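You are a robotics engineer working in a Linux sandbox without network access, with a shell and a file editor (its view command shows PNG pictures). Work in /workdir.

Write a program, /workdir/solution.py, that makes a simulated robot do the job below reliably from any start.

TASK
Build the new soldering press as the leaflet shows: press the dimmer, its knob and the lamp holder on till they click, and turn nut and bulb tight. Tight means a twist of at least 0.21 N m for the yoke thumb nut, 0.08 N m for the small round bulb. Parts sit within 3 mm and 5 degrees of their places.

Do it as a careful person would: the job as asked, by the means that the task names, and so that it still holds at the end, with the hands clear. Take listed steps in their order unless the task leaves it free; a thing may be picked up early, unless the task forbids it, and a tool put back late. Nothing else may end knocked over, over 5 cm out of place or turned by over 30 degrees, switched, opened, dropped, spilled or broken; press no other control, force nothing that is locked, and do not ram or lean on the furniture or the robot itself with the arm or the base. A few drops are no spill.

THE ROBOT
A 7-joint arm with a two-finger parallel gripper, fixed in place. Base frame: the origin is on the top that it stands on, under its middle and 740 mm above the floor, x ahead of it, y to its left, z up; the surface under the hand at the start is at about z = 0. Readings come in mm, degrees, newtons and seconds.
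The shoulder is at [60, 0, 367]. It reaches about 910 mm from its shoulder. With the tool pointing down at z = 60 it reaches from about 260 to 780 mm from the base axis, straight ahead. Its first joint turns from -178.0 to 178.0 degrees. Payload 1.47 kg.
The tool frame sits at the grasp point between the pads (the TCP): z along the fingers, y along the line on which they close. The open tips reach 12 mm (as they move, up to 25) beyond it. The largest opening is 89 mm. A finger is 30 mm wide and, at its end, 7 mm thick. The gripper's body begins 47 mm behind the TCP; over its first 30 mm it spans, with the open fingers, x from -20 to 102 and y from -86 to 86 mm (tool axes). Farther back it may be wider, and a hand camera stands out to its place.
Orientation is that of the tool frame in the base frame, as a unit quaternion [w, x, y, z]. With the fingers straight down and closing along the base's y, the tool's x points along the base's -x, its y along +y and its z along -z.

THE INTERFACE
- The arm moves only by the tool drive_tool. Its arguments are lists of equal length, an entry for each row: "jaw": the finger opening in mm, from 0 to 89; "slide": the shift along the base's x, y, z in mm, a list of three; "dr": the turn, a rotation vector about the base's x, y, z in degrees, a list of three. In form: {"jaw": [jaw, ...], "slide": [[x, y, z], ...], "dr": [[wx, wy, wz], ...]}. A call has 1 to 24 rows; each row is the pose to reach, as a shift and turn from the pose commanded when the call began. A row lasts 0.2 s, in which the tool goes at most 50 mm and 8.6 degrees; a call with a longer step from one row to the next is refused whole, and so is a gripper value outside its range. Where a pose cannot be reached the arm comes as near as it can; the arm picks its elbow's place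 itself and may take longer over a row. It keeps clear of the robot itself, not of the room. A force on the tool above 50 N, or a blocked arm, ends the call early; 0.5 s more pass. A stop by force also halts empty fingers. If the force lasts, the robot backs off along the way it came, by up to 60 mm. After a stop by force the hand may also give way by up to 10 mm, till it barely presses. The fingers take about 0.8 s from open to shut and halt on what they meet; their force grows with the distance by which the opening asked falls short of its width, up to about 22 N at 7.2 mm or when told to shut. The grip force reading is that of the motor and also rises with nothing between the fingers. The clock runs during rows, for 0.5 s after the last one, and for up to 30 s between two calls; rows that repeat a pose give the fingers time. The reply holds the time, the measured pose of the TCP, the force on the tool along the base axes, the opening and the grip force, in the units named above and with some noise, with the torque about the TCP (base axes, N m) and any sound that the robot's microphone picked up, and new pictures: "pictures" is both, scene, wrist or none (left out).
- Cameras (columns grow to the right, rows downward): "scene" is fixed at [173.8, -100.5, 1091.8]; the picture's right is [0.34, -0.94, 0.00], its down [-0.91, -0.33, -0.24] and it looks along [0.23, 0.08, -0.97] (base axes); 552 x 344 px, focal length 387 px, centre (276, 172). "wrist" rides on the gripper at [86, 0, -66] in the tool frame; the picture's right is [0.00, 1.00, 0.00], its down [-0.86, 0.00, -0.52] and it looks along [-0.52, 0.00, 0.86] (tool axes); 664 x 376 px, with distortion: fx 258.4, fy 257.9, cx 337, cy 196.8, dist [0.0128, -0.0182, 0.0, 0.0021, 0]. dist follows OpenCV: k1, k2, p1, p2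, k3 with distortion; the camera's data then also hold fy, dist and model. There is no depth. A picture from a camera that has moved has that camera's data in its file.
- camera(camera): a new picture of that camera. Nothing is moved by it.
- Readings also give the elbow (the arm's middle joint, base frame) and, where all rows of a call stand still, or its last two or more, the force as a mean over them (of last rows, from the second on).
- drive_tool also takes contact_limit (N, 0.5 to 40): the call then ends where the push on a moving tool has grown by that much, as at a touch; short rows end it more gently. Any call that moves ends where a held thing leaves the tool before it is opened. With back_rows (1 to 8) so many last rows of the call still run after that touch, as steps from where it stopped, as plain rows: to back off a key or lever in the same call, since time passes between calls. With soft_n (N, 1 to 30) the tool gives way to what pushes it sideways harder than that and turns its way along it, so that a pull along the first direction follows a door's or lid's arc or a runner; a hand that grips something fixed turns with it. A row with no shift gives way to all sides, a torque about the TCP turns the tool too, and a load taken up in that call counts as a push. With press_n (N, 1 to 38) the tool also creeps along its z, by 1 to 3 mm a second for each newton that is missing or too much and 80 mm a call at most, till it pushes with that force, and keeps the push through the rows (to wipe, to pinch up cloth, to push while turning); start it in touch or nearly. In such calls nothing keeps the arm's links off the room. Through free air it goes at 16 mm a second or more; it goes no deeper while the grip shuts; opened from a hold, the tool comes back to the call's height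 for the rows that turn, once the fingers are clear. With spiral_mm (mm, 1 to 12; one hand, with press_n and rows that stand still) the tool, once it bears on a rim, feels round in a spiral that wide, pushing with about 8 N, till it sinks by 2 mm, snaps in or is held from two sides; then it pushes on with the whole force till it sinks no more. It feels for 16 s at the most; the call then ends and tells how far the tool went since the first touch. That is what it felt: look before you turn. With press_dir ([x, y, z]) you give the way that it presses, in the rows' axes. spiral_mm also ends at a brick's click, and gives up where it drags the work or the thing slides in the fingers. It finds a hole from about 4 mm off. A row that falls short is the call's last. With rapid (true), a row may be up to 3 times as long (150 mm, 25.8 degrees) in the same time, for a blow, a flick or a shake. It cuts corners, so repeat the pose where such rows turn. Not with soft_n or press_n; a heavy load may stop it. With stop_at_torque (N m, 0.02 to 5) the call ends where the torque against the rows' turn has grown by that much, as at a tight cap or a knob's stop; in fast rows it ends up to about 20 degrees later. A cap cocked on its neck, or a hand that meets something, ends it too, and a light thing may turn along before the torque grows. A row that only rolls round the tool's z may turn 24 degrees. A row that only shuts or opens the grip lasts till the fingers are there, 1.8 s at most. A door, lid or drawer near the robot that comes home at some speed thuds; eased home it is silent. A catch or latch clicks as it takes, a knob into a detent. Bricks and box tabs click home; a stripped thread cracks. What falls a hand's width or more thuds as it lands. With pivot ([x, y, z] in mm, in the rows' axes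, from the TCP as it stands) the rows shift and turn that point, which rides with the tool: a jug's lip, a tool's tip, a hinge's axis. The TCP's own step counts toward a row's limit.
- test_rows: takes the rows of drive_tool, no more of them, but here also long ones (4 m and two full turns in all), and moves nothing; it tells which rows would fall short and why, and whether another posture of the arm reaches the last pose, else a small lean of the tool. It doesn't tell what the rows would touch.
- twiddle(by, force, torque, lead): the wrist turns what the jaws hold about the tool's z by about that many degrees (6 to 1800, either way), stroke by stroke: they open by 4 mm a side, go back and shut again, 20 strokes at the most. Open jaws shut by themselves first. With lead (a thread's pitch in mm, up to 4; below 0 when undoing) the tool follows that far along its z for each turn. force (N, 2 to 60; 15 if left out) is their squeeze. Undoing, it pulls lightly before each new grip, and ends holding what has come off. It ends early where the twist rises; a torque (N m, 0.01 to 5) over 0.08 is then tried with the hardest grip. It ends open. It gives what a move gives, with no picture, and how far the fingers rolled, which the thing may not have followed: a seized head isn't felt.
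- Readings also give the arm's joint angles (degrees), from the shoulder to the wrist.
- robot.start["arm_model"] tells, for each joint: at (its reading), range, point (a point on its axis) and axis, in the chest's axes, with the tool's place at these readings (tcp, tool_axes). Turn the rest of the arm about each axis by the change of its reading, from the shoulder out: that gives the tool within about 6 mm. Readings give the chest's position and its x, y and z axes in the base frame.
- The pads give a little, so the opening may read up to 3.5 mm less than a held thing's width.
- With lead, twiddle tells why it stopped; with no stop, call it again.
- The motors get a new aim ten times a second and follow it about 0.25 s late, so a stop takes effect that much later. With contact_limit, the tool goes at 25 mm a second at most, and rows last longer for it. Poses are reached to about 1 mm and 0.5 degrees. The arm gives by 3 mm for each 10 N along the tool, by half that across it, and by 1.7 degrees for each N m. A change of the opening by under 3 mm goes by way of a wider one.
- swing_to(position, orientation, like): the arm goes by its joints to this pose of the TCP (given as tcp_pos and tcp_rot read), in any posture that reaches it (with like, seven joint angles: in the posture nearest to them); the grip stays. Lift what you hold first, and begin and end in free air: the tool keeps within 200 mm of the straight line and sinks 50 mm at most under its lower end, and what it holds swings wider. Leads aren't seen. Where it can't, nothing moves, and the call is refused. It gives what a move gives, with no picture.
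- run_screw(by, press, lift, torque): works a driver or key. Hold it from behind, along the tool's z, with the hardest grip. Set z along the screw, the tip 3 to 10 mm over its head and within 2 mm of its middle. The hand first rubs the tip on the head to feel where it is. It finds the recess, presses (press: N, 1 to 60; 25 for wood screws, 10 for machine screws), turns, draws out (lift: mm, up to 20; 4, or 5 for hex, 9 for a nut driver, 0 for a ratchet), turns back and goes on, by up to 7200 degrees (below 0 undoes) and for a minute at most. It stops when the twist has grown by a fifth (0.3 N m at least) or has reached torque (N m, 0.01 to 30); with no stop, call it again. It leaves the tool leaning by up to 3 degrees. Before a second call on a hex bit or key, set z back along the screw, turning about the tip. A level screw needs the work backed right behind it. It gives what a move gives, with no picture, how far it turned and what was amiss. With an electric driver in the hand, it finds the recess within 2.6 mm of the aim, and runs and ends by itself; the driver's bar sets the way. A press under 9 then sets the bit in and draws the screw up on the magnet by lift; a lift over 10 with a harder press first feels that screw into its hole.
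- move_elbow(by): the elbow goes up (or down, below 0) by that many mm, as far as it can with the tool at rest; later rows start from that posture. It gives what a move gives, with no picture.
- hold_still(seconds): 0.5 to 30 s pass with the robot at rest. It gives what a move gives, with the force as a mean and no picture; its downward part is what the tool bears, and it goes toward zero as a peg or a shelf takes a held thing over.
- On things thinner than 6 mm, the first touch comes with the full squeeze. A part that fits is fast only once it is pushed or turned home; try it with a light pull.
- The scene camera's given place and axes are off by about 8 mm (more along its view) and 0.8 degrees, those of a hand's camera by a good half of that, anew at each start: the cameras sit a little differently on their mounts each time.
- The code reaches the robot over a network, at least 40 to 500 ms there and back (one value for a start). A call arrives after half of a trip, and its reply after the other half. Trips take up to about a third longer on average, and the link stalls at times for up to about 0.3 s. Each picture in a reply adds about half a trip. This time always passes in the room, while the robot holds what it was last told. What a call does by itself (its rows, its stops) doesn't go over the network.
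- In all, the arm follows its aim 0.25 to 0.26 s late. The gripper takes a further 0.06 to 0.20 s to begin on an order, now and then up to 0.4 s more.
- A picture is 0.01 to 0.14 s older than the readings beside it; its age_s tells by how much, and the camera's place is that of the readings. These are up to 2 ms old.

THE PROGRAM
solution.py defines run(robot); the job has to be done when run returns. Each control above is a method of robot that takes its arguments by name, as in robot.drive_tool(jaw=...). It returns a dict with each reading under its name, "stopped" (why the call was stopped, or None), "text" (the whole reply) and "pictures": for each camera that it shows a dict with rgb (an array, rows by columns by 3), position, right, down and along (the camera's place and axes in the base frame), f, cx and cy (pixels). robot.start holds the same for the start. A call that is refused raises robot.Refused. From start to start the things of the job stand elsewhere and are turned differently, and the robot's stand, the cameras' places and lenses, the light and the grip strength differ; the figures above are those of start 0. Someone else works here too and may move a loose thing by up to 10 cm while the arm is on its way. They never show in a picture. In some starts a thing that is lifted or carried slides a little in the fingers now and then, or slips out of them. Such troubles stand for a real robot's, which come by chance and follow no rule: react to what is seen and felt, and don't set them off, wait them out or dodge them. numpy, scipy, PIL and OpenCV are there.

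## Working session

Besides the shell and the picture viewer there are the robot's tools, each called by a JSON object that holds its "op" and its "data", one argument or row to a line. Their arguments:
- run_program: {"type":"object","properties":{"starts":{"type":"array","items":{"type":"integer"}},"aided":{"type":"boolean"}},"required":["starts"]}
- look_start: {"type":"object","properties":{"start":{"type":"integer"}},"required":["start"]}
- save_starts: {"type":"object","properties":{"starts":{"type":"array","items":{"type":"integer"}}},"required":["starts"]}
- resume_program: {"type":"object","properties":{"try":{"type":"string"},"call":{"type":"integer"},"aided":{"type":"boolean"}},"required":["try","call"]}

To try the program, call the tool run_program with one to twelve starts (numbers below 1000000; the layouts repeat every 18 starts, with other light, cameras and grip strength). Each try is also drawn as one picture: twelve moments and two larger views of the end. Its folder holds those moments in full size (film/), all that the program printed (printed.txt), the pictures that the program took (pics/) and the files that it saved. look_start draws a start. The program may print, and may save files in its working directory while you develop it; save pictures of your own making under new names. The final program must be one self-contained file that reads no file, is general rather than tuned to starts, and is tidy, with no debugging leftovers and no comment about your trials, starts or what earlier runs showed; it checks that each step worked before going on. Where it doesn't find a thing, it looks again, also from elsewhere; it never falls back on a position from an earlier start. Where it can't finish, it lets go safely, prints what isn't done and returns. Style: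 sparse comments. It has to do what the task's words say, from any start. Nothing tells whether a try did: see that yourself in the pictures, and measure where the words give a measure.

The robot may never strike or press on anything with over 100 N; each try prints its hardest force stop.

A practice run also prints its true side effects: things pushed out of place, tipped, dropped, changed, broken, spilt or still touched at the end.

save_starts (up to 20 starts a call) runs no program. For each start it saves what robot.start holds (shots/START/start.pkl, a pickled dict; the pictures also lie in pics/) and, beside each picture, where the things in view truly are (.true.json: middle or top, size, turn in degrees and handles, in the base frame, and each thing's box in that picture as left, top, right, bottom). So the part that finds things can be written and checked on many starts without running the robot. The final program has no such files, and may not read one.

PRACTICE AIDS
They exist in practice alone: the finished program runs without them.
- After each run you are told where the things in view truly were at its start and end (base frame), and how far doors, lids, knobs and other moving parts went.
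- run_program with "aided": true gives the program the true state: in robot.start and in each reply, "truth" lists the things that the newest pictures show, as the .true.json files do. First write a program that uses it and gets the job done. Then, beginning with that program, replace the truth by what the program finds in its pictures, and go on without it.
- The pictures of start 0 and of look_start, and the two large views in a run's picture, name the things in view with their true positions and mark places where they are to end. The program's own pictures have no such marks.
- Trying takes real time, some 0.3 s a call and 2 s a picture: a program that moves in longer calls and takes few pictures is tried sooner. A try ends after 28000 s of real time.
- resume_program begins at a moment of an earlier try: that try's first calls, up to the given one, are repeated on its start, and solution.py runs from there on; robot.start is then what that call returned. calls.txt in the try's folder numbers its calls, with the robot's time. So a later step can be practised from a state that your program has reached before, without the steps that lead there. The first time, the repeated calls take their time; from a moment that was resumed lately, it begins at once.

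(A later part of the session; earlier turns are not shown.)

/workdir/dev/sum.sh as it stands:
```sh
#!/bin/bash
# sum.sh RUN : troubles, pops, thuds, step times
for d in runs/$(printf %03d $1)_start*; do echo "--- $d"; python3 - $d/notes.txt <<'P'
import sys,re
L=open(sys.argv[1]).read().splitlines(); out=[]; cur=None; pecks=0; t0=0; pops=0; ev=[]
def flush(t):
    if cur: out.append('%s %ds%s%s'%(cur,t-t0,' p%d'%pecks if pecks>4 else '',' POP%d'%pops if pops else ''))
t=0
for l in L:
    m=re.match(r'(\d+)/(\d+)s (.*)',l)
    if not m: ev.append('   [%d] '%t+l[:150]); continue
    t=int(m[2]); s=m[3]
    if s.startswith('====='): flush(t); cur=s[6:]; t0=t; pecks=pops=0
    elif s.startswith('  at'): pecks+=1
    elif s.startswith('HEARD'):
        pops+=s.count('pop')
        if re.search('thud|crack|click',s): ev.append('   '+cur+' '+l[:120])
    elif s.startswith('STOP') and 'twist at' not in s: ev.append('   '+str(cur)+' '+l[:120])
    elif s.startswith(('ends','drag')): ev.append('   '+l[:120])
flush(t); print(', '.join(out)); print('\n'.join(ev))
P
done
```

{"op": "run_program", "data": {
  "starts": [105,106,107,101,108,109,110,111,112,113,114,115]
}}

```text
start 105: the program ran to its end; ended at 1918 s after 938 calls; force stops 0; side effects: none; picture: runs/038_start105/film.png
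truly, at the start (base frame, mm): pegged anvil middle [364.0, -77.0, 19.0], turned 167.0 degrees; plug nest middle [238.0, -170.0, 6.0], turned -54.0 degrees; guide rod middle [716.0, -348.0, 103.0], turned 180.0 degrees; nylon spacer middle [717.0, -223.0, 43.0], turned 180.0 degrees; return spring middle [717.0, -283.0, 50.0], turned 180.0 degrees; guide rod middle [660.0, -348.0, 103.0], turned 180.0 degrees; nylon spacer middle [661.0, -223.0, 43.0], turned 180.0 degrees; return spring middle [661.0, -283.0, 50.0], turned 180.0 degrees; pine carriage middle [551.0, -411.0, 17.0], turned -177.0 degrees; top yoke middle [410.0, -439.0, 6.0], turned -103.0 degrees; heat guard middle [221.0, -282.0, 24.0], turned -176.0 degrees; press iron middle [688.0, -423.0, 138.0], turned 180.0 degrees; yoke thumb nut middle [350.0, -159.0, 8.0], turned 23.0 degrees; dimmer unit middle [296.0, -301.0, 16.0], turned 3.0 degrees; heat knob middle [307.0, -473.0, 9.0], turned 173.0 degrees; plug-in lamp holder middle [276.0, -392.0, 21.0], turned -152.0 degrees
truly, at the end (base frame, mm): pegged anvil middle [455.0, -234.0, 39.0], turned 180.0 degrees; plug nest middle [455.0, -234.0, 56.0], turned 0.0 degrees; guide rod middle [497.0, -283.0, 119.0], turned -76.0 degrees; nylon spacer middle [497.0, -283.0, 69.0], turned 120.0 degrees; return spring middle [498.0, -283.0, 102.0], turned 150.0 degrees; guide rod middle [413.0, -281.0, 119.0], turned -168.0 degrees; nylon spacer middle [413.0, -282.0, 69.0], turned -60.0 degrees; return spring middle [413.0, -282.0, 102.0], turned -105.0 degrees; pine carriage middle [457.0, -254.0, 138.0], turned 178.0 degrees; top yoke middle [455.0, -306.0, 206.0], turned 177.0 degrees; heat guard middle [458.0, -233.0, 151.0], turned 27.0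 degrees; press iron middle [458.0, -233.0, 175.0], turned 117.0 degrees; yoke thumb nut middle [455.0, -327.0, 220.0], turned 33.0 degrees; dimmer unit middle [535.0, -236.0, 36.0], turned -180.0 degrees; heat knob middle [535.0, -225.0, 49.0], turned -97.0 degrees; plug-in lamp holder middle [373.0, -234.0, 43.0], turned -168.0 degrees
wall 2168 cpu 165 calls 939
9
934/1910s seated? nest score 0.64 support 0.52 n 315 [-0.3 -0.5 1.7] tilt 1.3
The press is built.

start 106: the program ran to its end; ended at 1768 s after 926 calls; force stops 0; side effects: none; picture: runs/038_start106/film.png
truly, at the start (base frame, mm): pegged anvil middle [372.0, -73.0, 19.0], turned 12.0 degrees; plug nest middle [462.0, -464.0, 6.0], turned -108.0 degrees; guide rod middle [742.0, -264.0, 103.0], turned -179.0 degrees; nylon spacer middle [738.0, -139.0, 43.0], turned -179.0 degrees; return spring middle [740.0, -199.0, 50.0], turned -179.0 degrees; guide rod middle [686.0, -265.0, 103.0], turned -179.0 degrees; nylon spacer middle [683.0, -140.0, 43.0], turned -179.0 degrees; return spring middle [684.0, -200.0, 50.0], turned -179.0 degrees; pine carriage middle [568.0, -430.0, 17.0], turned 85.0 degrees; top yoke middle [380.0, -431.0, 6.0], turned -87.0 degrees; heat guard middle [271.0, -51.0, 16.0], turned 60.0 degrees; press iron middle [716.0, -340.0, 138.0], turned -179.0 degrees; yoke thumb nut middle [298.0, -467.0, 8.0], turned 69.0 degrees; dimmer unit middle [129.0, -549.0, 16.0], turned -19.0 degrees; heat knob middle [281.0, -382.0, 9.0], turned 105.0 degrees; plug-in lamp holder middle [134.0, -399.0, 21.0], turned 49.0 degrees
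truly, at the end (base frame, mm): pegged anvil middle [455.0, -234.0, 39.0], turned 180.0 degrees; plug nest middle [455.0, -234.0, 56.0], turned 180.0 degrees; guide rod middle [498.0, -282.0, 119.0], turned -75.0 degrees; nylon spacer middle [497.0, -282.0, 69.0], turned 103.0 degrees; return spring middle [497.0, -282.0, 102.0], turned 90.0 degrees; guide rod middle [414.0, -282.0, 119.0], turned 14.0 degrees; pine carriage middle [456.0, -254.0, 138.0], turned 180.0 degrees; top yoke middle [456.0, -305.0, 206.0], turned 179.0 degrees; heat guard middle [457.0, -233.0, 151.0], turned 135.0 degrees; press iron middle [458.0, -233.0, 175.0], turned 119.0 degrees; yoke thumb nut middle [455.0, -327.0, 220.0], turned -58.0 degrees; dimmer unit middle [535.0, -236.0, 36.0], turned -180.0 degrees; heat knob middle [535.0, -225.0, 49.0], turned -104.0 degrees; plug-in lamp holder middle [373.0, -234.0, 43.0], turned -53.0 degrees; small round bulb middle [373.0, -234.0, 80.0], turned 45.0 degrees; new press base middle [455.0, -270.0, 115.0], turned -180.0 degrees
wall 2097 cpu 167 calls 927
.2
922/1758s seated? nest score 0.48 support 0.39 n 233 [0.4 -0.3 0.6] tilt 0.8
The press is built.

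start 107: the program ran to its end; ended at 1457 s after 881 calls; force stops 0; side effects: none; picture: runs/038_start107/film.png
truly, at the start (base frame, mm): pegged anvil middle [365.0, -209.0, 19.0], turned -49.0 degrees; plug nest middle [667.0, -151.0, 6.0], turned 154.0 degrees; guide rod middle [386.0, 142.0, 103.0], turned -44.0 degrees; nylon spacer middle [299.0, 52.0, 43.0], turned -44.0 degrees; return spring middle [341.0, 95.0, 50.0], turned -44.0 degrees; guide rod middle [426.0, 103.0, 103.0], turned -44.0 degrees; nylon spacer middle [339.0, 13.0, 43.0], turned -44.0 degrees; return spring middle [381.0, 56.0, 50.0], turned -44.0 degrees; pine carriage middle [540.0, 84.0, 17.0], turned -132.0 degrees; top yoke middle [647.0, -29.0, 6.0], turned -144.0 degrees; heat guard middle [653.0, -368.0, 19.0], turned -112.0 degrees; press iron middle [458.0, 176.0, 138.0], turned -44.0 degrees; yoke thumb nut middle [450.0, -296.0, 8.0], turned -133.0 degrees; dimmer unit middle [611.0, -187.0, 16.0], turned -53.0 degrees; heat knob middle [556.0, -232.0, 9.0], turned 135.0 degrees; plug-in lamp holder middle [590.0, -286.0, 21.0], turned -99.0 degrees
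truly, at the end (base frame, mm): pegged anvil middle [445.0, -114.0, 39.0], turned -45.0 degrees; plug nest middle [445.0, -114.0, 56.0], turned 135.0 degrees; guide rod middle [449.0, -49.0, 119.0], turned -164.0 degrees; nylon spacer middle [449.0, -50.0, 69.0], turned 90.0 degrees; guide rod middle [507.0, -109.0, 119.0], turned -36.0 degrees; nylon spacer middle [508.0, -109.0, 69.0], turned -89.0 degrees; return spring middle [508.0, -110.0, 102.0], turned -179.0 degrees; pine carriage middle [458.0, -99.0, 138.0], turned -46.0 degrees; top yoke middle [494.0, -62.0, 206.0], turned -47.0 degrees; heat guard middle [444.0, -112.0, 151.0], turned -151.0 degrees; press iron middle [444.0, -113.0, 175.0], turned 74.0 degrees; yoke thumb nut middle [511.0, -48.0, 220.0], turned -158.0 degrees; dimmer unit middle [390.0, -56.0, 36.0], turned -45.0 degrees; heat knob middle [382.0, -64.0, 49.0], turned 16.0 degrees; plug-in lamp holder middle [503.0, -172.0, 43.0], turned -114.0 degrees; small round bulb middle [503.0, -172.0, 80.0], turned 140.0 degrees
wall 1985 cpu 164 calls 882
1
877/1451s seated? nest score 0.73 support 0.55 n 224 [-1.0 -0.4 0.6] tilt 0.5
The press is built.

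start 101: the program ran to its end; ended at 2478 s after 1433 calls; force stops 0; side effects: none; picture: runs/038_start101/film.png
truly, at the start (base frame, mm): pegged anvil middle [442.0, 15.0, 19.0], turned -165.0 degrees; plug nest middle [181.0, 209.0, 6.0], turned -171.0 degrees; guide rod middle [701.0, 396.0, 103.0], turned -139.0 degrees; nylon spacer middle [619.0, 490.0, 43.0], turned -139.0 degrees; return spring middle [658.0, 445.0, 50.0], turned -139.0 degrees; guide rod middle [658.0, 359.0, 103.0], turned -139.0 degrees; nylon spacer middle [576.0, 453.0, 43.0], turned -139.0 degrees; return spring middle [616.0, 408.0, 50.0], turned -139.0 degrees; pine carriage middle [663.0, 161.0, 17.0], turned -134.0 degrees; top yoke middle [571.0, 36.0, 6.0], turned -175.0 degrees; heat guard middle [337.0, 89.0, 16.0], turned -128.0 degrees; press iron middle [729.0, 321.0, 138.0], turned -139.0 degrees; yoke thumb nut middle [366.0, 282.0, 8.0], turned -78.0 degrees; dimmer unit middle [413.0, 345.0, 16.0], turned 0.0 degrees; heat knob middle [409.0, 55.0, 9.0], turned -138.0 degrees; plug-in lamp holder middle [517.0, 1.0, 18.0], turned 7.0 degrees
truly, at the end (base frame, mm): pegged anvil middle [488.0, 226.0, 39.0], turned 45.0 degrees; plug nest middle [488.0, 226.0, 56.0], turned -135.0 degrees; guide rod middle [552.0, 222.0, 119.0], turned 131.0 degrees; nylon spacer middle [552.0, 222.0, 69.0], turned 75.0 degrees; return spring middle [551.0, 222.0, 102.0], turned 105.0 degrees; guide rod middle [492.0, 164.0, 119.0], turned 165.0 degrees; nylon spacer middle [492.0, 163.0, 69.0], turned -30.0 degrees; return spring middle [491.0, 163.0, 102.0], turned -105.0 degrees; pine carriage middle [502.0, 213.0, 138.0], turned -135.0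 degrees; top yoke middle [539.0, 177.0, 206.0], turned -137.0 degrees; heat guard middle [489.0, 227.0, 151.0], turned 113.0 degrees; press iron middle [488.0, 227.0, 175.0], turned 141.0 degrees; yoke thumb nut middle [553.0, 161.0, 220.0], turned 124.0 degrees; dimmer unit middle [545.0, 282.0, 36.0], turned -135.0 degrees; heat knob middle [538.0, 289.0, 49.0], turned 100.0 degrees; plug-in lamp holder middle [429.0, 169.0, 43.0], turned 59.0 degrees
wall 2800 cpu 234 calls 1434
4
1429/2471s seated? nest score 0.61 support 0.44 n 216 [0.6 0.4 -0.1] tilt 0.8
The press is built.

start 108: the program ran to its end; ended at 1301 s after 799 calls; force stops 0; side effects: none; picture: runs/038_start108/film.png
truly, at the start (base frame, mm): pegged anvil middle [452.0, -175.0, 19.0], turned -51.0 degrees; plug nest middle [540.0, -206.0, 6.0], turned 63.0 degrees; guide rod middle [284.0, 242.0, 103.0], turned -47.0 degrees; nylon spacer middle [193.0, 156.0, 43.0], turned -47.0 degrees; return spring middle [237.0, 197.0, 50.0], turned -47.0 degrees; guide rod middle [322.0, 201.0, 103.0], turned -47.0 degrees; nylon spacer middle [231.0, 115.0, 43.0], turned -47.0 degrees; return spring middle [275.0, 156.0, 50.0], turned -47.0 degrees; pine carriage middle [487.0, 119.0, 17.0], turned -34.0 degrees; top yoke middle [598.0, 5.0, 6.0], turned -6.0 degrees; heat guard middle [530.0, -129.0, 16.0], turned -160.0 degrees; press iron middle [357.0, 273.0, 138.0], turned -47.0 degrees; yoke thumb nut middle [341.0, -141.0, 8.0], turned -97.0 degrees; dimmer unit middle [441.0, -282.0, 16.0], turned 96.0 degrees; heat knob middle [396.0, 178.0, 9.0], turned -141.0 degrees; plug-in lamp holder middle [535.0, -265.0, 21.0], turned -106.0 degrees
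truly, at the end (base frame, mm): pegged anvil middle [374.0, -44.0, 39.0], turned 135.0 degrees; plug nest middle [374.0, -44.0, 56.0], turned -45.0 degrees; guide rod middle [378.0, 22.0, 119.0], turned 14.0 degrees; nylon spacer middle [378.0, 21.0, 69.0], turned 0.0 degrees; return spring middle [378.0, 21.0, 102.0], turned -16.0 degrees; guide rod middle [437.0, -39.0, 119.0], turned -60.0 degrees; nylon spacer middle [438.0, -39.0, 69.0], turned -75.0 degrees; return spring middle [437.0, -39.0, 102.0], turned -75.0 degrees; pine carriage middle [387.0, -28.0, 138.0], turned -46.0 degrees; top yoke middle [424.0, 8.0, 206.0], turned -47.0 degrees; heat guard middle [373.0, -43.0, 151.0], turned 148.0 degrees; press iron middle [373.0, -44.0, 175.0], turned 179.0 degrees; yoke thumb nut middle [440.0, 23.0, 220.0], turned 31.0 degrees; dimmer unit middle [319.0, 15.0, 36.0], turned -45.0 degrees; heat knob middle [311.0, 7.0, 49.0], turned -157.0 degrees; plug-in lamp holder middle [432.0, -101.0, 43.0], turned 164.0 degrees
wall 1886 cpu 142 calls 800
0.6
796/1295s seated? nest score 0.62 support 0.43 n 311 [0.8 0.0 0.4] tilt 0.6
The press is built.

start 109: the program ran to its end; ended at 1470 s after 867 calls; force stops 0; side effects: none; picture: runs/038_start109/film.png
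truly, at the start (base frame, mm): pegged anvil middle [423.0, 245.0, 19.0], turned -123.0 degrees; plug nest middle [221.0, 64.0, 6.0], turned -156.0 degrees; guide rod middle [748.0, 254.0, 103.0], turned -131.0 degrees; nylon spacer middle [653.0, 336.0, 43.0], turned -131.0 degrees; return spring middle [699.0, 297.0, 50.0], turned -131.0 degrees; guide rod middle [712.0, 212.0, 103.0], turned -131.0 degrees; nylon spacer middle [617.0, 293.0, 43.0], turned -131.0 degrees; return spring middle [662.0, 254.0, 50.0], turned -131.0 degrees; pine carriage middle [681.0, 67.0, 17.0], turned -134.0 degrees; top yoke middle [584.0, -34.0, 6.0], turned -131.0 degrees; heat guard middle [243.0, -37.0, 16.0], turned -137.0 degrees; press iron middle [787.0, 184.0, 138.0], turned -131.0 degrees; yoke thumb nut middle [368.0, 196.0, 8.0], turned -32.0 degrees; dimmer unit middle [315.0, 156.0, 16.0], turned 24.0 degrees; heat knob middle [471.0, -59.0, 9.0], turned -144.0 degrees; plug-in lamp holder middle [562.0, -114.0, 21.0], turned 159.0 degrees
truly, at the end (base frame, mm): pegged anvil middle [487.0, 156.0, 39.0], turned 46.0 degrees; plug nest middle [488.0, 156.0, 56.0], turned -134.0 degrees; guide rod middle [552.0, 152.0, 119.0], turned -30.0 degrees; nylon spacer middle [551.0, 152.0, 69.0], turned 165.0 degrees; return spring middle [551.0, 152.0, 102.0], turned -150.0 degrees; guide rod middle [491.0, 93.0, 119.0], turned 60.0 degrees; nylon spacer middle [491.0, 92.0, 69.0], turned -15.0 degrees; return spring middle [492.0, 93.0, 102.0], turned -179.0 degrees; pine carriage middle [503.0, 143.0, 139.0], turned -136.0 degrees; top yoke middle [538.0, 106.0, 206.0], turned -138.0 degrees; heat guard middle [489.0, 158.0, 151.0], turned 160.0 degrees; press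 iron middle [489.0, 158.0, 175.0], turned 179.0 degrees; yoke thumb nut middle [553.0, 90.0, 220.0], turned 97.0 degrees; dimmer unit middle [545.0, 211.0, 36.0], turned -135.0 degrees; heat knob middle [538.0, 219.0, 49.0], turned -161.0 degrees; plug-in lamp holder middle [429.0, 98.0, 43.0], turned 69.0 degrees
wall 1995 cpu 165 calls 868

864/1465s seated? nest score 0.59 support 0.43 n 259 [-0.0 -0.6 -0.6] tilt 0.2
The press is built.

start 110: the program ran to its end; ended at 1400 s after 810 calls; force stops 0; side effects: none; picture: runs/038_start110/film.png
truly, at the start (base frame, mm): pegged anvil middle [397.0, -322.0, 19.0], turned -158.0 degrees; plug nest middle [612.0, -61.0, 6.0], turned -101.0 degrees; guide rod middle [313.0, 201.0, 103.0], turned -54.0 degrees; nylon spacer middle [211.0, 128.0, 43.0], turned -54.0 degrees; return spring middle [260.0, 163.0, 50.0], turned -54.0 degrees; guide rod middle [346.0, 156.0, 103.0], turned -54.0 degrees; nylon spacer middle [244.0, 83.0, 43.0], turned -54.0 degrees; return spring middle [293.0, 118.0, 50.0], turned -54.0 degrees; pine carriage middle [492.0, 127.0, 17.0], turned -154.0 degrees; top yoke middle [276.0, -161.0, 6.0], turned 137.0 degrees; heat guard middle [619.0, -145.0, 16.0], turned 142.0 degrees; press iron middle [390.0, 222.0, 138.0], turned -54.0 degrees; yoke thumb nut middle [613.0, -269.0, 8.0], turned -81.0 degrees; dimmer unit middle [638.0, 22.0, 16.0], turned 120.0 degrees; heat knob middle [827.0, -36.0, 9.0], turned -44.0 degrees; plug-in lamp holder middle [855.0, -90.0, 18.0], turned -153.0 degrees
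truly, at the end (base frame, mm): pegged anvil middle [409.0, -78.0, 39.0], turned 135.0 degrees; plug nest middle [409.0, -79.0, 56.0], turned -45.0 degrees; guide rod middle [414.0, -14.0, 119.0], turned 15.0 degrees; nylon spacer middle [414.0, -14.0, 69.0], turned 0.0 degrees; return spring middle [414.0, -15.0, 102.0], turned -15.0 degrees; guide rod middle [472.0, -74.0, 119.0], turned -45.0 degrees; nylon spacer middle [473.0, -74.0, 69.0], turned -90.0 degrees; return spring middle [472.0, -74.0, 102.0], turned -74.0 degrees; pine carriage middle [423.0, -64.0, 138.0], turned -46.0 degrees; top yoke middle [460.0, -28.0, 206.0], turned -48.0 degrees; heat guard middle [408.0, -78.0, 151.0], turned 51.0 degrees; press iron middle [409.0, -78.0, 175.0], turned -61.0 degrees; yoke thumb nut middle [475.0, -13.0, 220.0], turned 35.0 degrees; dimmer unit middle [354.0, -20.0, 36.0], turned -45.0 degrees; heat knob middle [346.0, -28.0, 49.0], turned 17.0 degrees; plug-in lamp holder middle [467.0, -136.0, 43.0], turned -40.0 degrees
wall 1956 cpu 165 calls 811
2
807/1394s seated? nest score 0.71 support 0.52 n 312 [-0.4 -0.3 0.6] tilt 0.5
The press is built.

start 111: the program ran to its end; ended at 1336 s after 815 calls; force stops 0; side effects: none; picture: runs/038_start111/film.png
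truly, at the start (base frame, mm): pegged anvil middle [584.0, -294.0, 19.0], turned -29.0 degrees; plug nest middle [523.0, -407.0, 6.0], turned -47.0 degrees; guide rod middle [351.0, 120.0, 103.0], turned -45.0 degrees; nylon spacer middle [262.0, 32.0, 43.0], turned -45.0 degrees; return spring middle [305.0, 74.0, 50.0], turned -45.0 degrees; guide rod middle [390.0, 81.0, 103.0], turned -45.0 degrees; nylon spacer middle [302.0, -8.0, 43.0], turned -45.0 degrees; return spring middle [344.0, 35.0, 50.0], turned -45.0 degrees; pine carriage middle [545.0, 29.0, 17.0], turned -44.0 degrees; top yoke middle [698.0, -124.0, 6.0], turned -37.0 degrees; heat guard middle [447.0, -244.0, 16.0], turned -179.0 degrees; press iron middle [423.0, 154.0, 138.0], turned -45.0 degrees; yoke thumb nut middle [635.0, -18.0, 8.0], turned -128.0 degrees; dimmer unit middle [631.0, -259.0, 16.0], turned 47.0 degrees; heat knob middle [660.0, -211.0, 9.0], turned -35.0 degrees; plug-in lamp holder middle [552.0, -357.0, 18.0], turned -42.0 degrees
truly, at the end (base frame, mm): pegged anvil middle [480.0, -149.0, 39.0], turned 135.0 degrees; plug nest middle [481.0, -150.0, 56.0], turned 135.0 degrees; guide rod middle [484.0, -85.0, 119.0], turned 16.0 degrees; nylon spacer middle [484.0, -86.0, 69.0], turned -165.0 degrees; return spring middle [484.0, -86.0, 102.0], turned -135.0 degrees; guide rod middle [543.0, -145.0, 119.0], turned -74.0 degrees; nylon spacer middle [544.0, -145.0, 69.0], turned -75.0 degrees; return spring middle [544.0, -145.0, 102.0], turned -59.0 degrees; pine carriage middle [493.0, -135.0, 138.0], turned -45.0 degrees; top yoke middle [529.0, -98.0, 206.0], turned -47.0 degrees; heat guard middle [478.0, -149.0, 151.0], turned -150.0 degrees; press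 iron middle [477.0, -150.0, 175.0], turned 15.0 degrees; yoke thumb nut middle [546.0, -83.0, 220.0], turned 180.0 degrees; dimmer unit middle [425.0, -91.0, 36.0], turned -45.0 degrees; heat knob middle [417.0, -99.0, 49.0], turned 121.0 degrees; plug-in lamp holder middle [538.0, -207.0, 43.0], turned -44.0 degrees
wall 1893 cpu 148 calls 816
0.4
811/1330s seated? nest score 0.62 support 0.48 n 278 [0.0 0.4 0.1] tilt 0.3
The press is built.

start 112: the program ran to its end; ended at 1377 s after 801 calls; force stops 1, the hardest at 51 N; side effects: none; picture: runs/038_start112/film.png
truly, at the start (base frame, mm): pegged anvil middle [54.0, -653.0, 19.0], turned -169.0 degrees; plug nest middle [256.0, -552.0, 6.0], turned -149.0 degrees; guide rod middle [331.0, -104.0, 103.0], turned -83.0 degrees; nylon spacer middle [207.0, -120.0, 43.0], turned -83.0 degrees; return spring middle [266.0, -112.0, 50.0], turned -83.0 degrees; guide rod middle [338.0, -159.0, 103.0], turned -83.0 degrees; nylon spacer middle [214.0, -175.0, 43.0], turned -83.0 degrees; return spring middle [273.0, -168.0, 50.0], turned -83.0 degrees; pine carriage middle [390.0, -320.0, 17.0], turned -139.0 degrees; top yoke middle [20.0, -396.0, 6.0], turned 0.0 degrees; heat guard middle [192.0, -675.0, 16.0], turned 174.0 degrees; press iron middle [408.0, -122.0, 138.0], turned -83.0 degrees; yoke thumb nut middle [346.0, -462.0, 8.0], turned -19.0 degrees; dimmer unit middle [174.0, -567.0, 16.0], turned -49.0 degrees; heat knob middle [366.0, -515.0, 9.0], turned -62.0 degrees; plug-in lamp holder middle [110.0, -481.0, 21.0], turned -91.0 degrees
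truly, at the end (base frame, mm): pegged anvil middle [183.0, -396.0, 39.0], turned 89.0 degrees; plug nest middle [183.0, -397.0, 56.0], turned -90.0 degrees; guide rod middle [232.0, -354.0, 119.0], turned 143.0 degrees; nylon spacer middle [231.0, -354.0, 69.0], turned 174.0 degrees; guide rod middle [231.0, -438.0, 119.0], turned -100.0 degrees; nylon spacer middle [230.0, -438.0, 69.0], turned -92.0 degrees; return spring middle [231.0, -438.0, 102.0], turned -95.0 degrees; pine carriage middle [203.0, -395.0, 138.0], turned -91.0 degrees; top yoke middle [255.0, -395.0, 206.0], turned -92.0 degrees; heat guard middle [183.0, -395.0, 151.0], turned -53.0 degrees; press iron middle [183.0, -395.0, 175.0], turned 59.0 degrees; yoke thumb nut middle [276.0, -397.0, 220.0], turned -12.0 degrees; dimmer unit middle [185.0, -316.0, 36.0], turned -91.0 degrees; heat knob middle [174.0, -316.0, 49.0], turned 161.0 degrees; plug-in lamp holder middle [182.0, -478.0, 43.0], turned -121.0 degrees; small round bulb middle [182.0, -478.0, 80.0], turned 93.0 degrees
wall 1970 cpu 145 calls 802

798/1372s seated? nest score 0.68 support 0.50 n 315 [-1.2 -0.9 -0.1] tilt 0.6
The press is built.

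start 113: the program ran to its end; ended at 1528 s after 877 calls; force stops 0; side effects: none; picture: runs/038_start113/film.png
truly, at the start (base frame, mm): pegged anvil middle [424.0, -354.0, 19.0], turned -21.0 degrees; plug nest middle [498.0, -405.0, 6.0], turned -51.0 degrees; guide rod middle [350.0, 76.0, 103.0], turned -51.0 degrees; nylon spacer middle [253.0, -2.0, 43.0], turned -51.0 degrees; return spring middle [299.0, 35.0, 50.0], turned -51.0 degrees; guide rod middle [385.0, 32.0, 103.0], turned -51.0 degrees; nylon spacer middle [288.0, -46.0, 43.0], turned -51.0 degrees; return spring middle [334.0, -8.0, 50.0], turned -51.0 degrees; pine carriage middle [533.0, -6.0, 17.0], turned -41.0 degrees; top yoke middle [618.0, -111.0, 6.0], turned -43.0 degrees; heat guard middle [649.0, -372.0, 16.0], turned -114.0 degrees; press iron middle [426.0, 101.0, 138.0], turned -51.0 degrees; yoke thumb nut middle [845.0, -33.0, 8.0], turned 114.0 degrees; dimmer unit middle [582.0, -301.0, 16.0], turned -34.0 degrees; heat knob middle [550.0, -443.0, 9.0], turned -76.0 degrees; plug-in lamp holder middle [708.0, -211.0, 21.0], turned 35.0 degrees
truly, at the end (base frame, mm): pegged anvil middle [437.0, -195.0, 39.0], turned -53.0 degrees; plug nest middle [437.0, -196.0, 56.0], turned -53.0 degrees; guide rod middle [449.0, -131.0, 119.0], turned 171.0 degrees; nylon spacer middle [450.0, -132.0, 69.0], turned -158.0 degrees; guide rod middle [500.0, -198.0, 119.0], turned 98.0 degrees; nylon spacer middle [500.0, -199.0, 69.0], turned -97.0 degrees; return spring middle [500.0, -199.0, 102.0], turned -172.0 degrees; pine carriage middle [452.0, -182.0, 138.0], turned -53.0 degrees; top yoke middle [493.0, -150.0, 206.0], turned -55.0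 degrees; heat guard middle [436.0, -194.0, 151.0], turned -109.0 degrees; press iron middle [435.0, -194.0, 175.0], turned -144.0 degrees; yoke thumb nut middle [510.0, -138.0, 220.0], turned -63.0 degrees; dimmer unit middle [390.0, -130.0, 36.0], turned -53.0 degrees; heat knob middle [381.0, -137.0, 49.0], turned -84.0 degrees; plug-in lamp holder middle [486.0, -260.0, 43.0], turned 117.0 degrees; small round bulb middle [486.0, -260.0, 80.0], turned -156.0 degrees
wall 2023 cpu 167 calls 878
.4
872/1517s seated? nest score 0.58 support 0.42 n 185 [-0.9 0.2 0.0] tilt 1.0
The press is built.

start 114: the program ran to its end; ended at 1424 s after 910 calls; force stops 0; side effects: none; picture: runs/038_start114/film.png
truly, at the start (base frame, mm): pegged anvil middle [55.0, -341.0, 19.0], turned 35.0 degrees; plug nest middle [231.0, -196.0, 6.0], turned 175.0 degrees; guide rod middle [338.0, -57.0, 103.0], turned -84.0 degrees; nylon spacer middle [214.0, -70.0, 43.0], turned -84.0 degrees; return spring middle [274.0, -64.0, 50.0], turned -84.0 degrees; guide rod middle [344.0, -113.0, 103.0], turned -84.0 degrees; nylon spacer middle [220.0, -126.0, 43.0], turned -84.0 degrees; return spring middle [279.0, -120.0, 50.0], turned -84.0 degrees; pine carriage middle [393.0, -265.0, 17.0], turned -107.0 degrees; top yoke middle [382.0, -472.0, 6.0], turned -169.0 degrees; heat guard middle [182.0, -500.0, 16.0], turned -67.0 degrees; press iron middle [416.0, -77.0, 138.0], turned -84.0 degrees; yoke thumb nut middle [71.0, -517.0, 8.0], turned -26.0 degrees; dimmer unit middle [23.0, -616.0, 16.0], turned -56.0 degrees; heat knob middle [497.0, -660.0, 9.0], turned 173.0 degrees; plug-in lamp holder middle [269.0, -643.0, 18.0], turned -7.0 degrees
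truly, at the end (base frame, mm): pegged anvil middle [185.0, -345.0, 39.0], turned -90.0 degrees; plug nest middle [185.0, -346.0, 56.0], turned 90.0 degrees; guide rod middle [232.0, -302.0, 119.0], turned -47.0 degrees; nylon spacer middle [232.0, -303.0, 69.0], turned 165.0 degrees; return spring middle [232.0, -302.0, 102.0], turned -180.0 degrees; guide rod middle [232.0, -386.0, 119.0], turned -105.0 degrees; nylon spacer middle [232.0, -387.0, 69.0], turned -77.0 degrees; return spring middle [232.0, -387.0, 102.0], turned -178.0 degrees; pine carriage middle [204.0, -344.0, 138.0], turned -90.0 degrees; top yoke middle [256.0, -343.0, 206.0], turned -92.0 degrees; heat guard middle [185.0, -344.0, 151.0], turned -161.0 degrees; press iron middle [184.0, -345.0, 175.0], turned -121.0 degrees; yoke thumb nut middle [277.0, -345.0, 220.0], turned 162.0 degrees; dimmer unit middle [186.0, -265.0, 36.0], turned -90.0 degrees; heat knob middle [175.0, -265.0, 49.0], turned -97.0 degrees; plug-in lamp holder middle [184.0, -427.0, 43.0], turned -51.0 degrees
wall 2020 cpu 159 calls 911

907/1421s seated? nest score 0.60 support 0.44 n 292 [-1.0 -0.7 -0.8] tilt 0.2
The press is built.

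start 115: the program ran to its end; ended at 1543 s after 832 calls; force stops 0; side effects: none; picture: runs/038_start115/film.png
truly, at the start (base frame, mm): pegged anvil middle [599.0, 78.0, 19.0], turned 145.0 degrees; plug nest middle [294.0, 167.0, 6.0], turned -110.0 degrees; guide rod middle [713.0, 379.0, 103.0], turned -141.0 degrees; nylon spacer middle [635.0, 477.0, 43.0], turned -141.0 degrees; return spring middle [673.0, 430.0, 50.0], turned -141.0 degrees; guide rod middle [670.0, 344.0, 103.0], turned -141.0 degrees; nylon spacer middle [591.0, 442.0, 43.0], turned -141.0 degrees; return spring middle [629.0, 395.0, 50.0], turned -141.0 degrees; pine carriage middle [666.0, 156.0, 17.0], turned -139.0 degrees; top yoke middle [372.0, 338.0, 6.0], turned 23.0 degrees; heat guard middle [209.0, 188.0, 16.0], turned 102.0 degrees; press iron middle [738.0, 303.0, 138.0], turned -141.0 degrees; yoke thumb nut middle [341.0, 75.0, 8.0], turned -148.0 degrees; dimmer unit middle [453.0, 11.0, 16.0], turned -100.0 degrees; heat knob middle [544.0, -18.0, 9.0], turned -79.0 degrees; plug-in lamp holder middle [526.0, 49.0, 21.0], turned 131.0 degrees
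truly, at the end (base frame, mm): pegged anvil middle [488.0, 226.0, 39.0], turned 45.0 degrees; plug nest middle [489.0, 226.0, 56.0], turned 45.0 degrees; guide rod middle [553.0, 223.0, 119.0], turned 137.0 degrees; nylon spacer middle [552.0, 222.0, 69.0], turned 135.0 degrees; return spring middle [552.0, 222.0, 102.0], turned 120.0 degrees; guide rod middle [492.0, 164.0, 119.0], turned 164.0 degrees; nylon spacer middle [492.0, 163.0, 69.0], turned -45.0 degrees; return spring middle [492.0, 164.0, 102.0], turned -105.0 degrees; pine carriage middle [503.0, 214.0, 138.0], turned -136.0 degrees; top yoke middle [539.0, 177.0, 206.0], turned -137.0 degrees; heat guard middle [489.0, 229.0, 151.0], turned 159.0 degrees; press iron middle [489.0, 230.0, 175.0], turned 148.0 degrees; yoke thumb nut middle [553.0, 161.0, 220.0], turned -20.0 degrees; dimmer unit middle [546.0, 282.0, 36.0], turned -135.0 degrees; heat knob middle [539.0, 289.0, 49.0], turned -66.0 degrees; plug-in lamp holder middle [430.0, 169.0, 43.0], turned 108.0 degrees
wall 1967 cpu 149 calls 833
2
829/1537s seated? nest score 0.70 support 0.54 n 275 [-0.3 -0.5 0.3] tilt 0.8
The press is built.
```

```bash
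cd /workdir && bash dev/sum.sh 38 | cut -c1-420
```

```text
--- runs/038_start101
anvil 47s, anvil 384s, nest 44s, dimmer 46s, knob 72s, holder 85s, bulb 264s POP1, left rod 98s, right rod 76s, left spacer 69s, right spacer 71s, left spring 533s p131, left spring 77s, right spring 62s, carriage 61s, yoke 50s, nut 229s, guard 50s, iron 74s
   anvil 51/109s STOP stopped in row 8: the held thing left the tool; the commanded pose is now the measured one
   [109] anvil: the anvil slipped out of the fingers
   87/173s ends anvil 4 score 0.85 support 0.47 n 616 (20.9 87.8) [-0.1 152.9]
   87/173s drag tight anvil 1.9 [0.0 16.3 19.0] [0.0 -1.0 0.0] 38.0
   119/235s ends anvil 4 score 0.70 support 0.59 n 527 (0.8 0.5) [-10.0 296.7]
   175/335s ends anvil 4 score 0.60 support 0.62 n 500 (0.5 0.6) [-10.0 294.9]
   213/401s ends anvil 4 score 1.11 support 0.70 n 473 (0.2 0.2) [-10.0 377.0]
   250/468s ends anvil 4 score 0.95 support 0.58 n 513 (0.8 0.7) [0.1 195.5]
   409/701s ends holder 4 score 0.85 support 0.54 n 516 (0.3 0.1) [-0.0 178.4]
   bulb 499/837s STOP stopped in row 3: the held thing left the tool; the commanded pose is now the measured one
   [1835] left spring: the left spring does not go in
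   [2471] The press is built.
--- runs/038_start105
anvil 66s, nest 82s, dimmer 76s, knob 77s, holder 76s, bulb 300s POP1, left rod 85s, right rod 57s, left spacer 100s p8, right spacer 83s, left spring 73s, right spring 73s, carriage 65s, carriage 100s, yoke 55s, nut 264s, guard 70s, iron 118s
   carriage 686/1280s HEARD thud in drive_tool
   carriage 686/1280s STOP stopped in row 10: the held thing left the tool; the commanded pose is now the measured on
   [1280] carriage: the carriage slipped out of the fingers
   [1910] The press is built.
--- runs/038_start106
anvil 63s, nest 58s, nest 89s, dimmer 85s p5, knob 64s, holder 65s, bulb 264s POP1, left rod 66s, right rod 64s, left spacer 77s, right spacer 74s, left spring 62s, right spring 62s, carriage 80s, yoke 58s, nut 59s, nut 258s, guard 50s, iron 75s
   nest 93/188s STOP stopped in row 7: the held thing left the tool; the commanded pose is now the measured one
   [188] nest: the nest slipped out of the fingers
   bulb 400/705s STOP stopped in row 3: the held thing left the tool; the commanded pose is now the measured one
   [1343] nut: the nut slipped out of the fingers
   [1758] The press is built.
--- runs/038_start107
anvil 45s, nest 45s, dimmer 57s, knob 59s, holder 51s, bulb 177s, left rod 60s, right rod 48s, left spacer 70s, right spacer 57s, left spring 59s, right spring 63s, carriage 48s, carriage 86s, yoke 47s, nut 238s, guard 97s, iron 72s
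   carriage 606/898s HEARD thud in drive_tool
   carriage 606/898s STOP stopped in row 11: the held thing left the tool; the commanded pose is now the measured on
   [898] carriage: the carriage slipped out of the fingers
   776/1306s ends guard 4 score 0.58 support 0.42 n 592 (1.2 1.7) [-0.1 187.6]
   [1451] The press is built.
--- runs/038_start108
anvil 44s, nest 51s, dimmer 57s, knob 52s, holder 47s, bulb 170s, left rod 53s, right rod 49s, left spacer 61s, right spacer 54s, left spring 58s, right spring 56s, carriage 68s, yoke 40s, nut 224s, guard 57s, iron 80s
   [1295] The press is built.
--- runs/038_start109
anvil 54s, nest 52s, dimmer 46s, knob 52s, holder 54s, bulb 306s POP2, left rod 57s, right rod 48s, left spacer 57s, right spacer 72s, left spring 56s, right spring 45s, carriage 56s, yoke 40s, nut 242s, guard 79s, iron 71s
   bulb 266/423s STOP stopped in row 3: the held thing left the tool; the commanded pose is now the measured one
   bulb 299/475s STOP stopped in row 3: the held thing left the tool; the commanded pose is now the measured one
   bulb 328/524s STOP stopped in row 3: the held thing left the tool; the commanded pose is now the measured one
   bulb 368/571s STOP stopped in row 3: the held thing left the tool; the commanded pose is now the measured one
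   [1465] The press is built.
--- runs/038_start110
anvil 50s, nest 58s, dimmer 33s, dimmer 75s, knob 63s, holder 111s, bulb 162s, left rod 58s, right rod 47s, left spacer 54s, right spacer 59s, left spring 55s, right spring 56s, carriage 66s, yoke 47s, nut 229s, guard 41s, iron 60s
   [201] dimmer: the dimmer is no longer there
   223/374s ends holder 4 score 1.02 support 0.69 n 585 (0.1 0.1) [-0.2 180.3]
   257/423s ends holder 4 score 0.94 support 0.68 n 566 (0.2 0.0) [0.0 179.7]
   [1394] The press is built.
--- runs/038_start111
anvil 47s, nest 52s, dimmer 53s, knob 88s, holder 63s, bulb 172s, left rod 50s, right rod 48s, left spacer 71s p6, right spacer 60s, left spring 52s, right spring 56s, carriage 68s, yoke 45s, nut 220s, guard 49s, iron 64s
   224/333s ends holder 4 score 0.96 support 0.66 n 556 (0.2 0.1) [-0.3 187.9]
   [1330] The press is built.
--- runs/038_start112
anvil 43s, nest 38s, dimmer 64s p8, knob 53s, holder 51s, bulb 176s, left rod 46s, right rod 56s, left spacer 52s, right spacer 57s, left spring 57s, right spring 54s, carriage 59s, yoke 26s, yoke 65s, nut 266s, guard 50s, iron 66s
   yoke 615/913s STOP the force on the tool passed its limit at 51 N (the readings are from after the stop); the
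   [913] yoke: stopped on the way: the force on the tool passed its limit at 51 N (the readings are from after the stop); the commanded pose is now the measure
   [1372] The press is built.
--- runs/038_start113
anvil 51s, nest 52s, dimmer 88s, knob 73s, holder 52s, bulb 190s, left rod 55s, right rod 57s, left spacer 80s p5, right spacer 64s, left spring 71s, right spring 57s, carriage 71s, yoke 59s, nut 305s, guard 53s, iron 66s
   698/1100s drag tight nut inf [0.0 12.0 -16.4] [0.0 0.0 1.0] 29.8
   705/1118s drag [-77.0 -78.6 -0.0] [0.1 -0.2 -8.2] [0.4 -1.1 0.9]
   706/1123s dragged [-73.0 -78.6 -6.6] [-0.3 0.1 0.7]
   [1517] The press is built.
--- runs/038_start114
anvil 36s, anvil 82s, nest 37s, dimmer 42s, knob 50s, holder 110s, bulb 188s, left rod 50s, right rod 44s, left spacer 56s, right spacer 57s, left spring 56s, right spring 67s, carriage 59s, yoke 48s, nut 231s, guard 52s, iron 75s
   anvil 53/103s STOP stopped in row 2: the held thing left the tool; the commanded pose is now the measured one
   [103] anvil: the anvil slipped out of the fingers
   222/345s ends holder 4 score 0.74 support 0.47 n 491 (0.3 1.3) [-0.1 182.0]
   259/399s ends holder 4 score 0.91 support 0.58 n 547 (0.2 0.4) [-0.0 181.0]
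   305/461s ends bulb 4 score 0.99 support 0.66 n 370 (0.6 0.7) [2.0 116.9]
   bulb 380/555s STOP stopped in row 3: the held thing left the tool; the commanded pose is now the measured one
   [1421] The press is built.
--- runs/038_start115
anvil 72s p5, nest 56s, dimmer 51s, knob 77s, holder 61s, bulb 282s POP1, left rod 82s, right rod 54s, left spacer 60s, right spacer 70s, left spring 73s, right spring 56s, carriage 62s, yoke 53s, nut 232s, guard 49s, iron 68s
   bulb 377/644s STOP stopped in row 3: the held thing left the tool; the commanded pose is now the measured one
   bulb 378/646s STOP the held thing left the tool; the commanded pose is now the measured one
   [1537] The press is built.
```

```bash
cd /workdir && wc -l src/*.py solution.py && ls runs | tail -20 && cat dev/build.py
```

```text
    92 src/10_geometry.py
   212 src/20_shapes.py
   203 src/30_parts.py
   148 src/40_kinematics.py
   211 src/45_fitting.py
    75 src/47_search.py
   204 src/50_arm.py
   331 src/55_watch.py
   217 src/60_grasp.py
   127 src/65_handle.py
   184 src/68_mount.py
   133 src/69_screw.py
   140 src/70_job.py
  2365 solution.py
  4642 total
035_start29
035_start51
036_start25
036_start29
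036_start51
037_start25
037_start33
037_start51
038_start101
038_start105
038_start106
038_start107
038_start108
038_start109
038_start110
038_start111
038_start112
038_start113
038_start114
038_start115
"""build.py [final] | [resume RUN START STEP] [extra dev file ...]"""
import sys,glob,pickle,re,ast
args=sys.argv[1:]; files=sorted(glob.glob('/workdir/src/*.py')); tail=''
if args[:1]==['resume']:
    marks=pickle.load(open('/workdir/runs/%03d_start%s/marks.pkl'%(int(args[1]),args[2]),'rb'))
    m=[m for m in marks if (m['kind']=='state' and m['name']==args[3]) or str(m['call'])==args[3]][0]
    tail='RESUME = %r\n'%pickle.dumps(m['state']); print('resume at call',m['call']); args=args[4:]
final='final' in args
extra=[f'/workdir/dev/{a}.py' for a in args if a!='final']+([] if final else ['/workdir/dev/wrap.py'])
text='\n\n\n'.join(open(f).read().strip('\n') for f in files+extra)+'\n'+tail
if final:
    text=''.join(l for l in text.splitlines(True) if not l.lstrip().startswith(('note(','checkpoint(','keep('))).replace('restore(builder) or ','')
open('/workdir/solution.py','w').write(text); compile(text,'solution.py','exec'); print(len(text.splitlines()),'lines')
```

```bash
cd /workdir && cat src/70_job.py
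```

```text
# ---------------------------------------------------------------- the job

class Builder(Turner):
    def __init__(self, robot):
        super().__init__(robot)
        self.done = set()

    def mounted(self, name):
        return self.parts[name].parent is self.things[STEPS[name].parent]

    def accept(self, step, T, screwed):
        """Keeps the part with what carries it, if this pose is its seat or, till it is screwed down, its thread."""
        part, seat = self.parts[step.part], self.seat(step)
        x, y, height = apply(inv(seat) @ T, part.shape.middle) - part.shape.middle
        angle = min(gap(T, place)[1] for place in seat @ part.spins) if part.turns else angle_between(T[:3, 2], Z)
        aside, above, askew = (4.5, 13, 10) if step.thread and not screwed else (2.8, 2.8, 4.5)
        fine = np.hypot(x, y) < aside and -2.8 < height < above and angle < askew
        if fine:
            part.put(part.levelled(T), self.things[step.parent])
        return fine

    def in_seat(self, step, views, screwed):
        part, seat = self.parts[step.part], self.seat(step)
        place = min(seat @ part.spins, key=lambda T: gap(T, part.pose)[1])
        rests = [0] + step.rims[-1:] + ([4, 8] if step.thread else [])
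        best = max((self.judge(part, place @ shift(h * Z), views, (1, 1, 2, 1.5, 1.5, 2)) for h in rests),
                   key=lambda found: found.score)
        best = self.way_up(part, best, views, 14)
        note('seated?', part.name, 'score %.2f support %.2f n %d' % (best.score, best.support, best.count), (inv(seat) @ best.pose)[:3, 3], 'tilt %.1f' % angle_between(best.pose[:3, 2], Z))
        return best.score > part.least and self.accept(step, best.pose, screwed)

    def confirm(self, step, views, screwed=True):
        """Looks from several sides whether the part is in its seat."""
        part = self.parts[step.part]
        size, middle = part.shape.size, apply(self.seat(step), part.shape.middle)
        for lean in (45, 35, 55):
            views = views + self.look(middle, 150 + 0.7 * size.max(), lean, views, part, size.min() / 2)
            if len(views) > 1 and self.in_seat(step, views[-2:], screwed):
                return True
        return False

    def mount(self, step):
        """Takes the part to its seat, by way of the bench if it needs another grasp."""
        part = self.parts[step.part]
        for _ in range(5):
            views = self.locate(part)
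            if self.accept(step, part.pose, screwed=False):
                return
            try:
                hold, stage = self.plan(step)
            except Cramped:
                self.bring_out(part, views)
                continue
            self.take(part, views, hold)
            if stage is None:
                break
            self.set_down(stage)
        else:
            raise Trouble(f'the {part.name} could not be taken the right way round')
        snaps = self.snaps
        self.insert(step)
        if step.click and step.part != 'knob':
            self.press(snaps)
        self.let_go()
        if step.part == 'knob':
            self.press_knob()
        if not self.confirm(step, [self.snap()], screwed=False):
            raise Trouble(f'the {part.name} is not in its seat')

    def assemble(self, step):
        if self.held:
            self.put_aside()
        self.secure()
        self.mount(step)
        self.secure()
        if step.thread:
            (self.screw_bulb if step.part == 'bulb' else self.screw_nut)(step)
            if not self.confirm(step, [self.snap()]):
                raise Trouble(f'the {step.part} is not screwed home')
        self.done.add(step.part)

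    def review(self):
        """Looks whether the base is in place, and the mounted parts that nothing else holds down."""
        views = []
        for _ in range(3):
            views += self.look(apply(self.base.pose, (0, -10, 80)), 330, 40, views, self.base)
        if not self.refit(self.base, views):
            self.find_again(self.base)
        for name, step in reversed(STEPS.items()):
            part, screwed = self.parts[name], name in self.done
            covered = any(STEPS[other].covers == name for other in self.parts if self.mounted(other))
            if self.mounted(name) and not covered and not step.slides:
                if not self.in_seat(step, views, screwed) and not self.confirm(step, [], screwed):
                    part.put(part.pose)
                    self.done.discard(name)

    def recover(self, part, trouble):
        self.resume()
        if self.held:
            self.put_aside()
        if isinstance(trouble, Dropped):
            self.set_jaw(self.width + SLACK)
            self.touch(self.aim @ shift(-BACK * Z), 8)
        elif part.local is not None and part.parent is None:
            self.lose(part)
        self.review()

    def build(self):
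        setbacks = dict.fromkeys(STEPS, 0)
        while len(self.done) < len(STEPS):
            step = next(step for name, step in STEPS.items() if name not in self.done)
            checkpoint(self, step.part)
            try:
                self.assemble(step)
                if len(self.done) == len(STEPS):
                    self.review()
            except Trouble as trouble:
                print(f'{step.part}: {trouble}')
                setbacks[step.part] += 1
                if setbacks[step.part] > 5:
                    return
                with suppress(Trouble):
                    self.recover(self.parts[step.part], trouble)

    def leave(self):
        if self.held:
            self.put_aside()
        self.look(apply(self.base.pose, (0, -60, 100)), 420, 20, subject=self.base)


def run(robot):
    builder = Builder(robot)
    try:
        restore(builder) or builder.survey()
        builder.build()
        builder.leave()
    except Trouble as trouble:
        print(trouble)
    missing = [name for name in STEPS if name not in builder.done]
    print('Not done: ' + ', '.join(missing) if missing else 'The press is built.')
```

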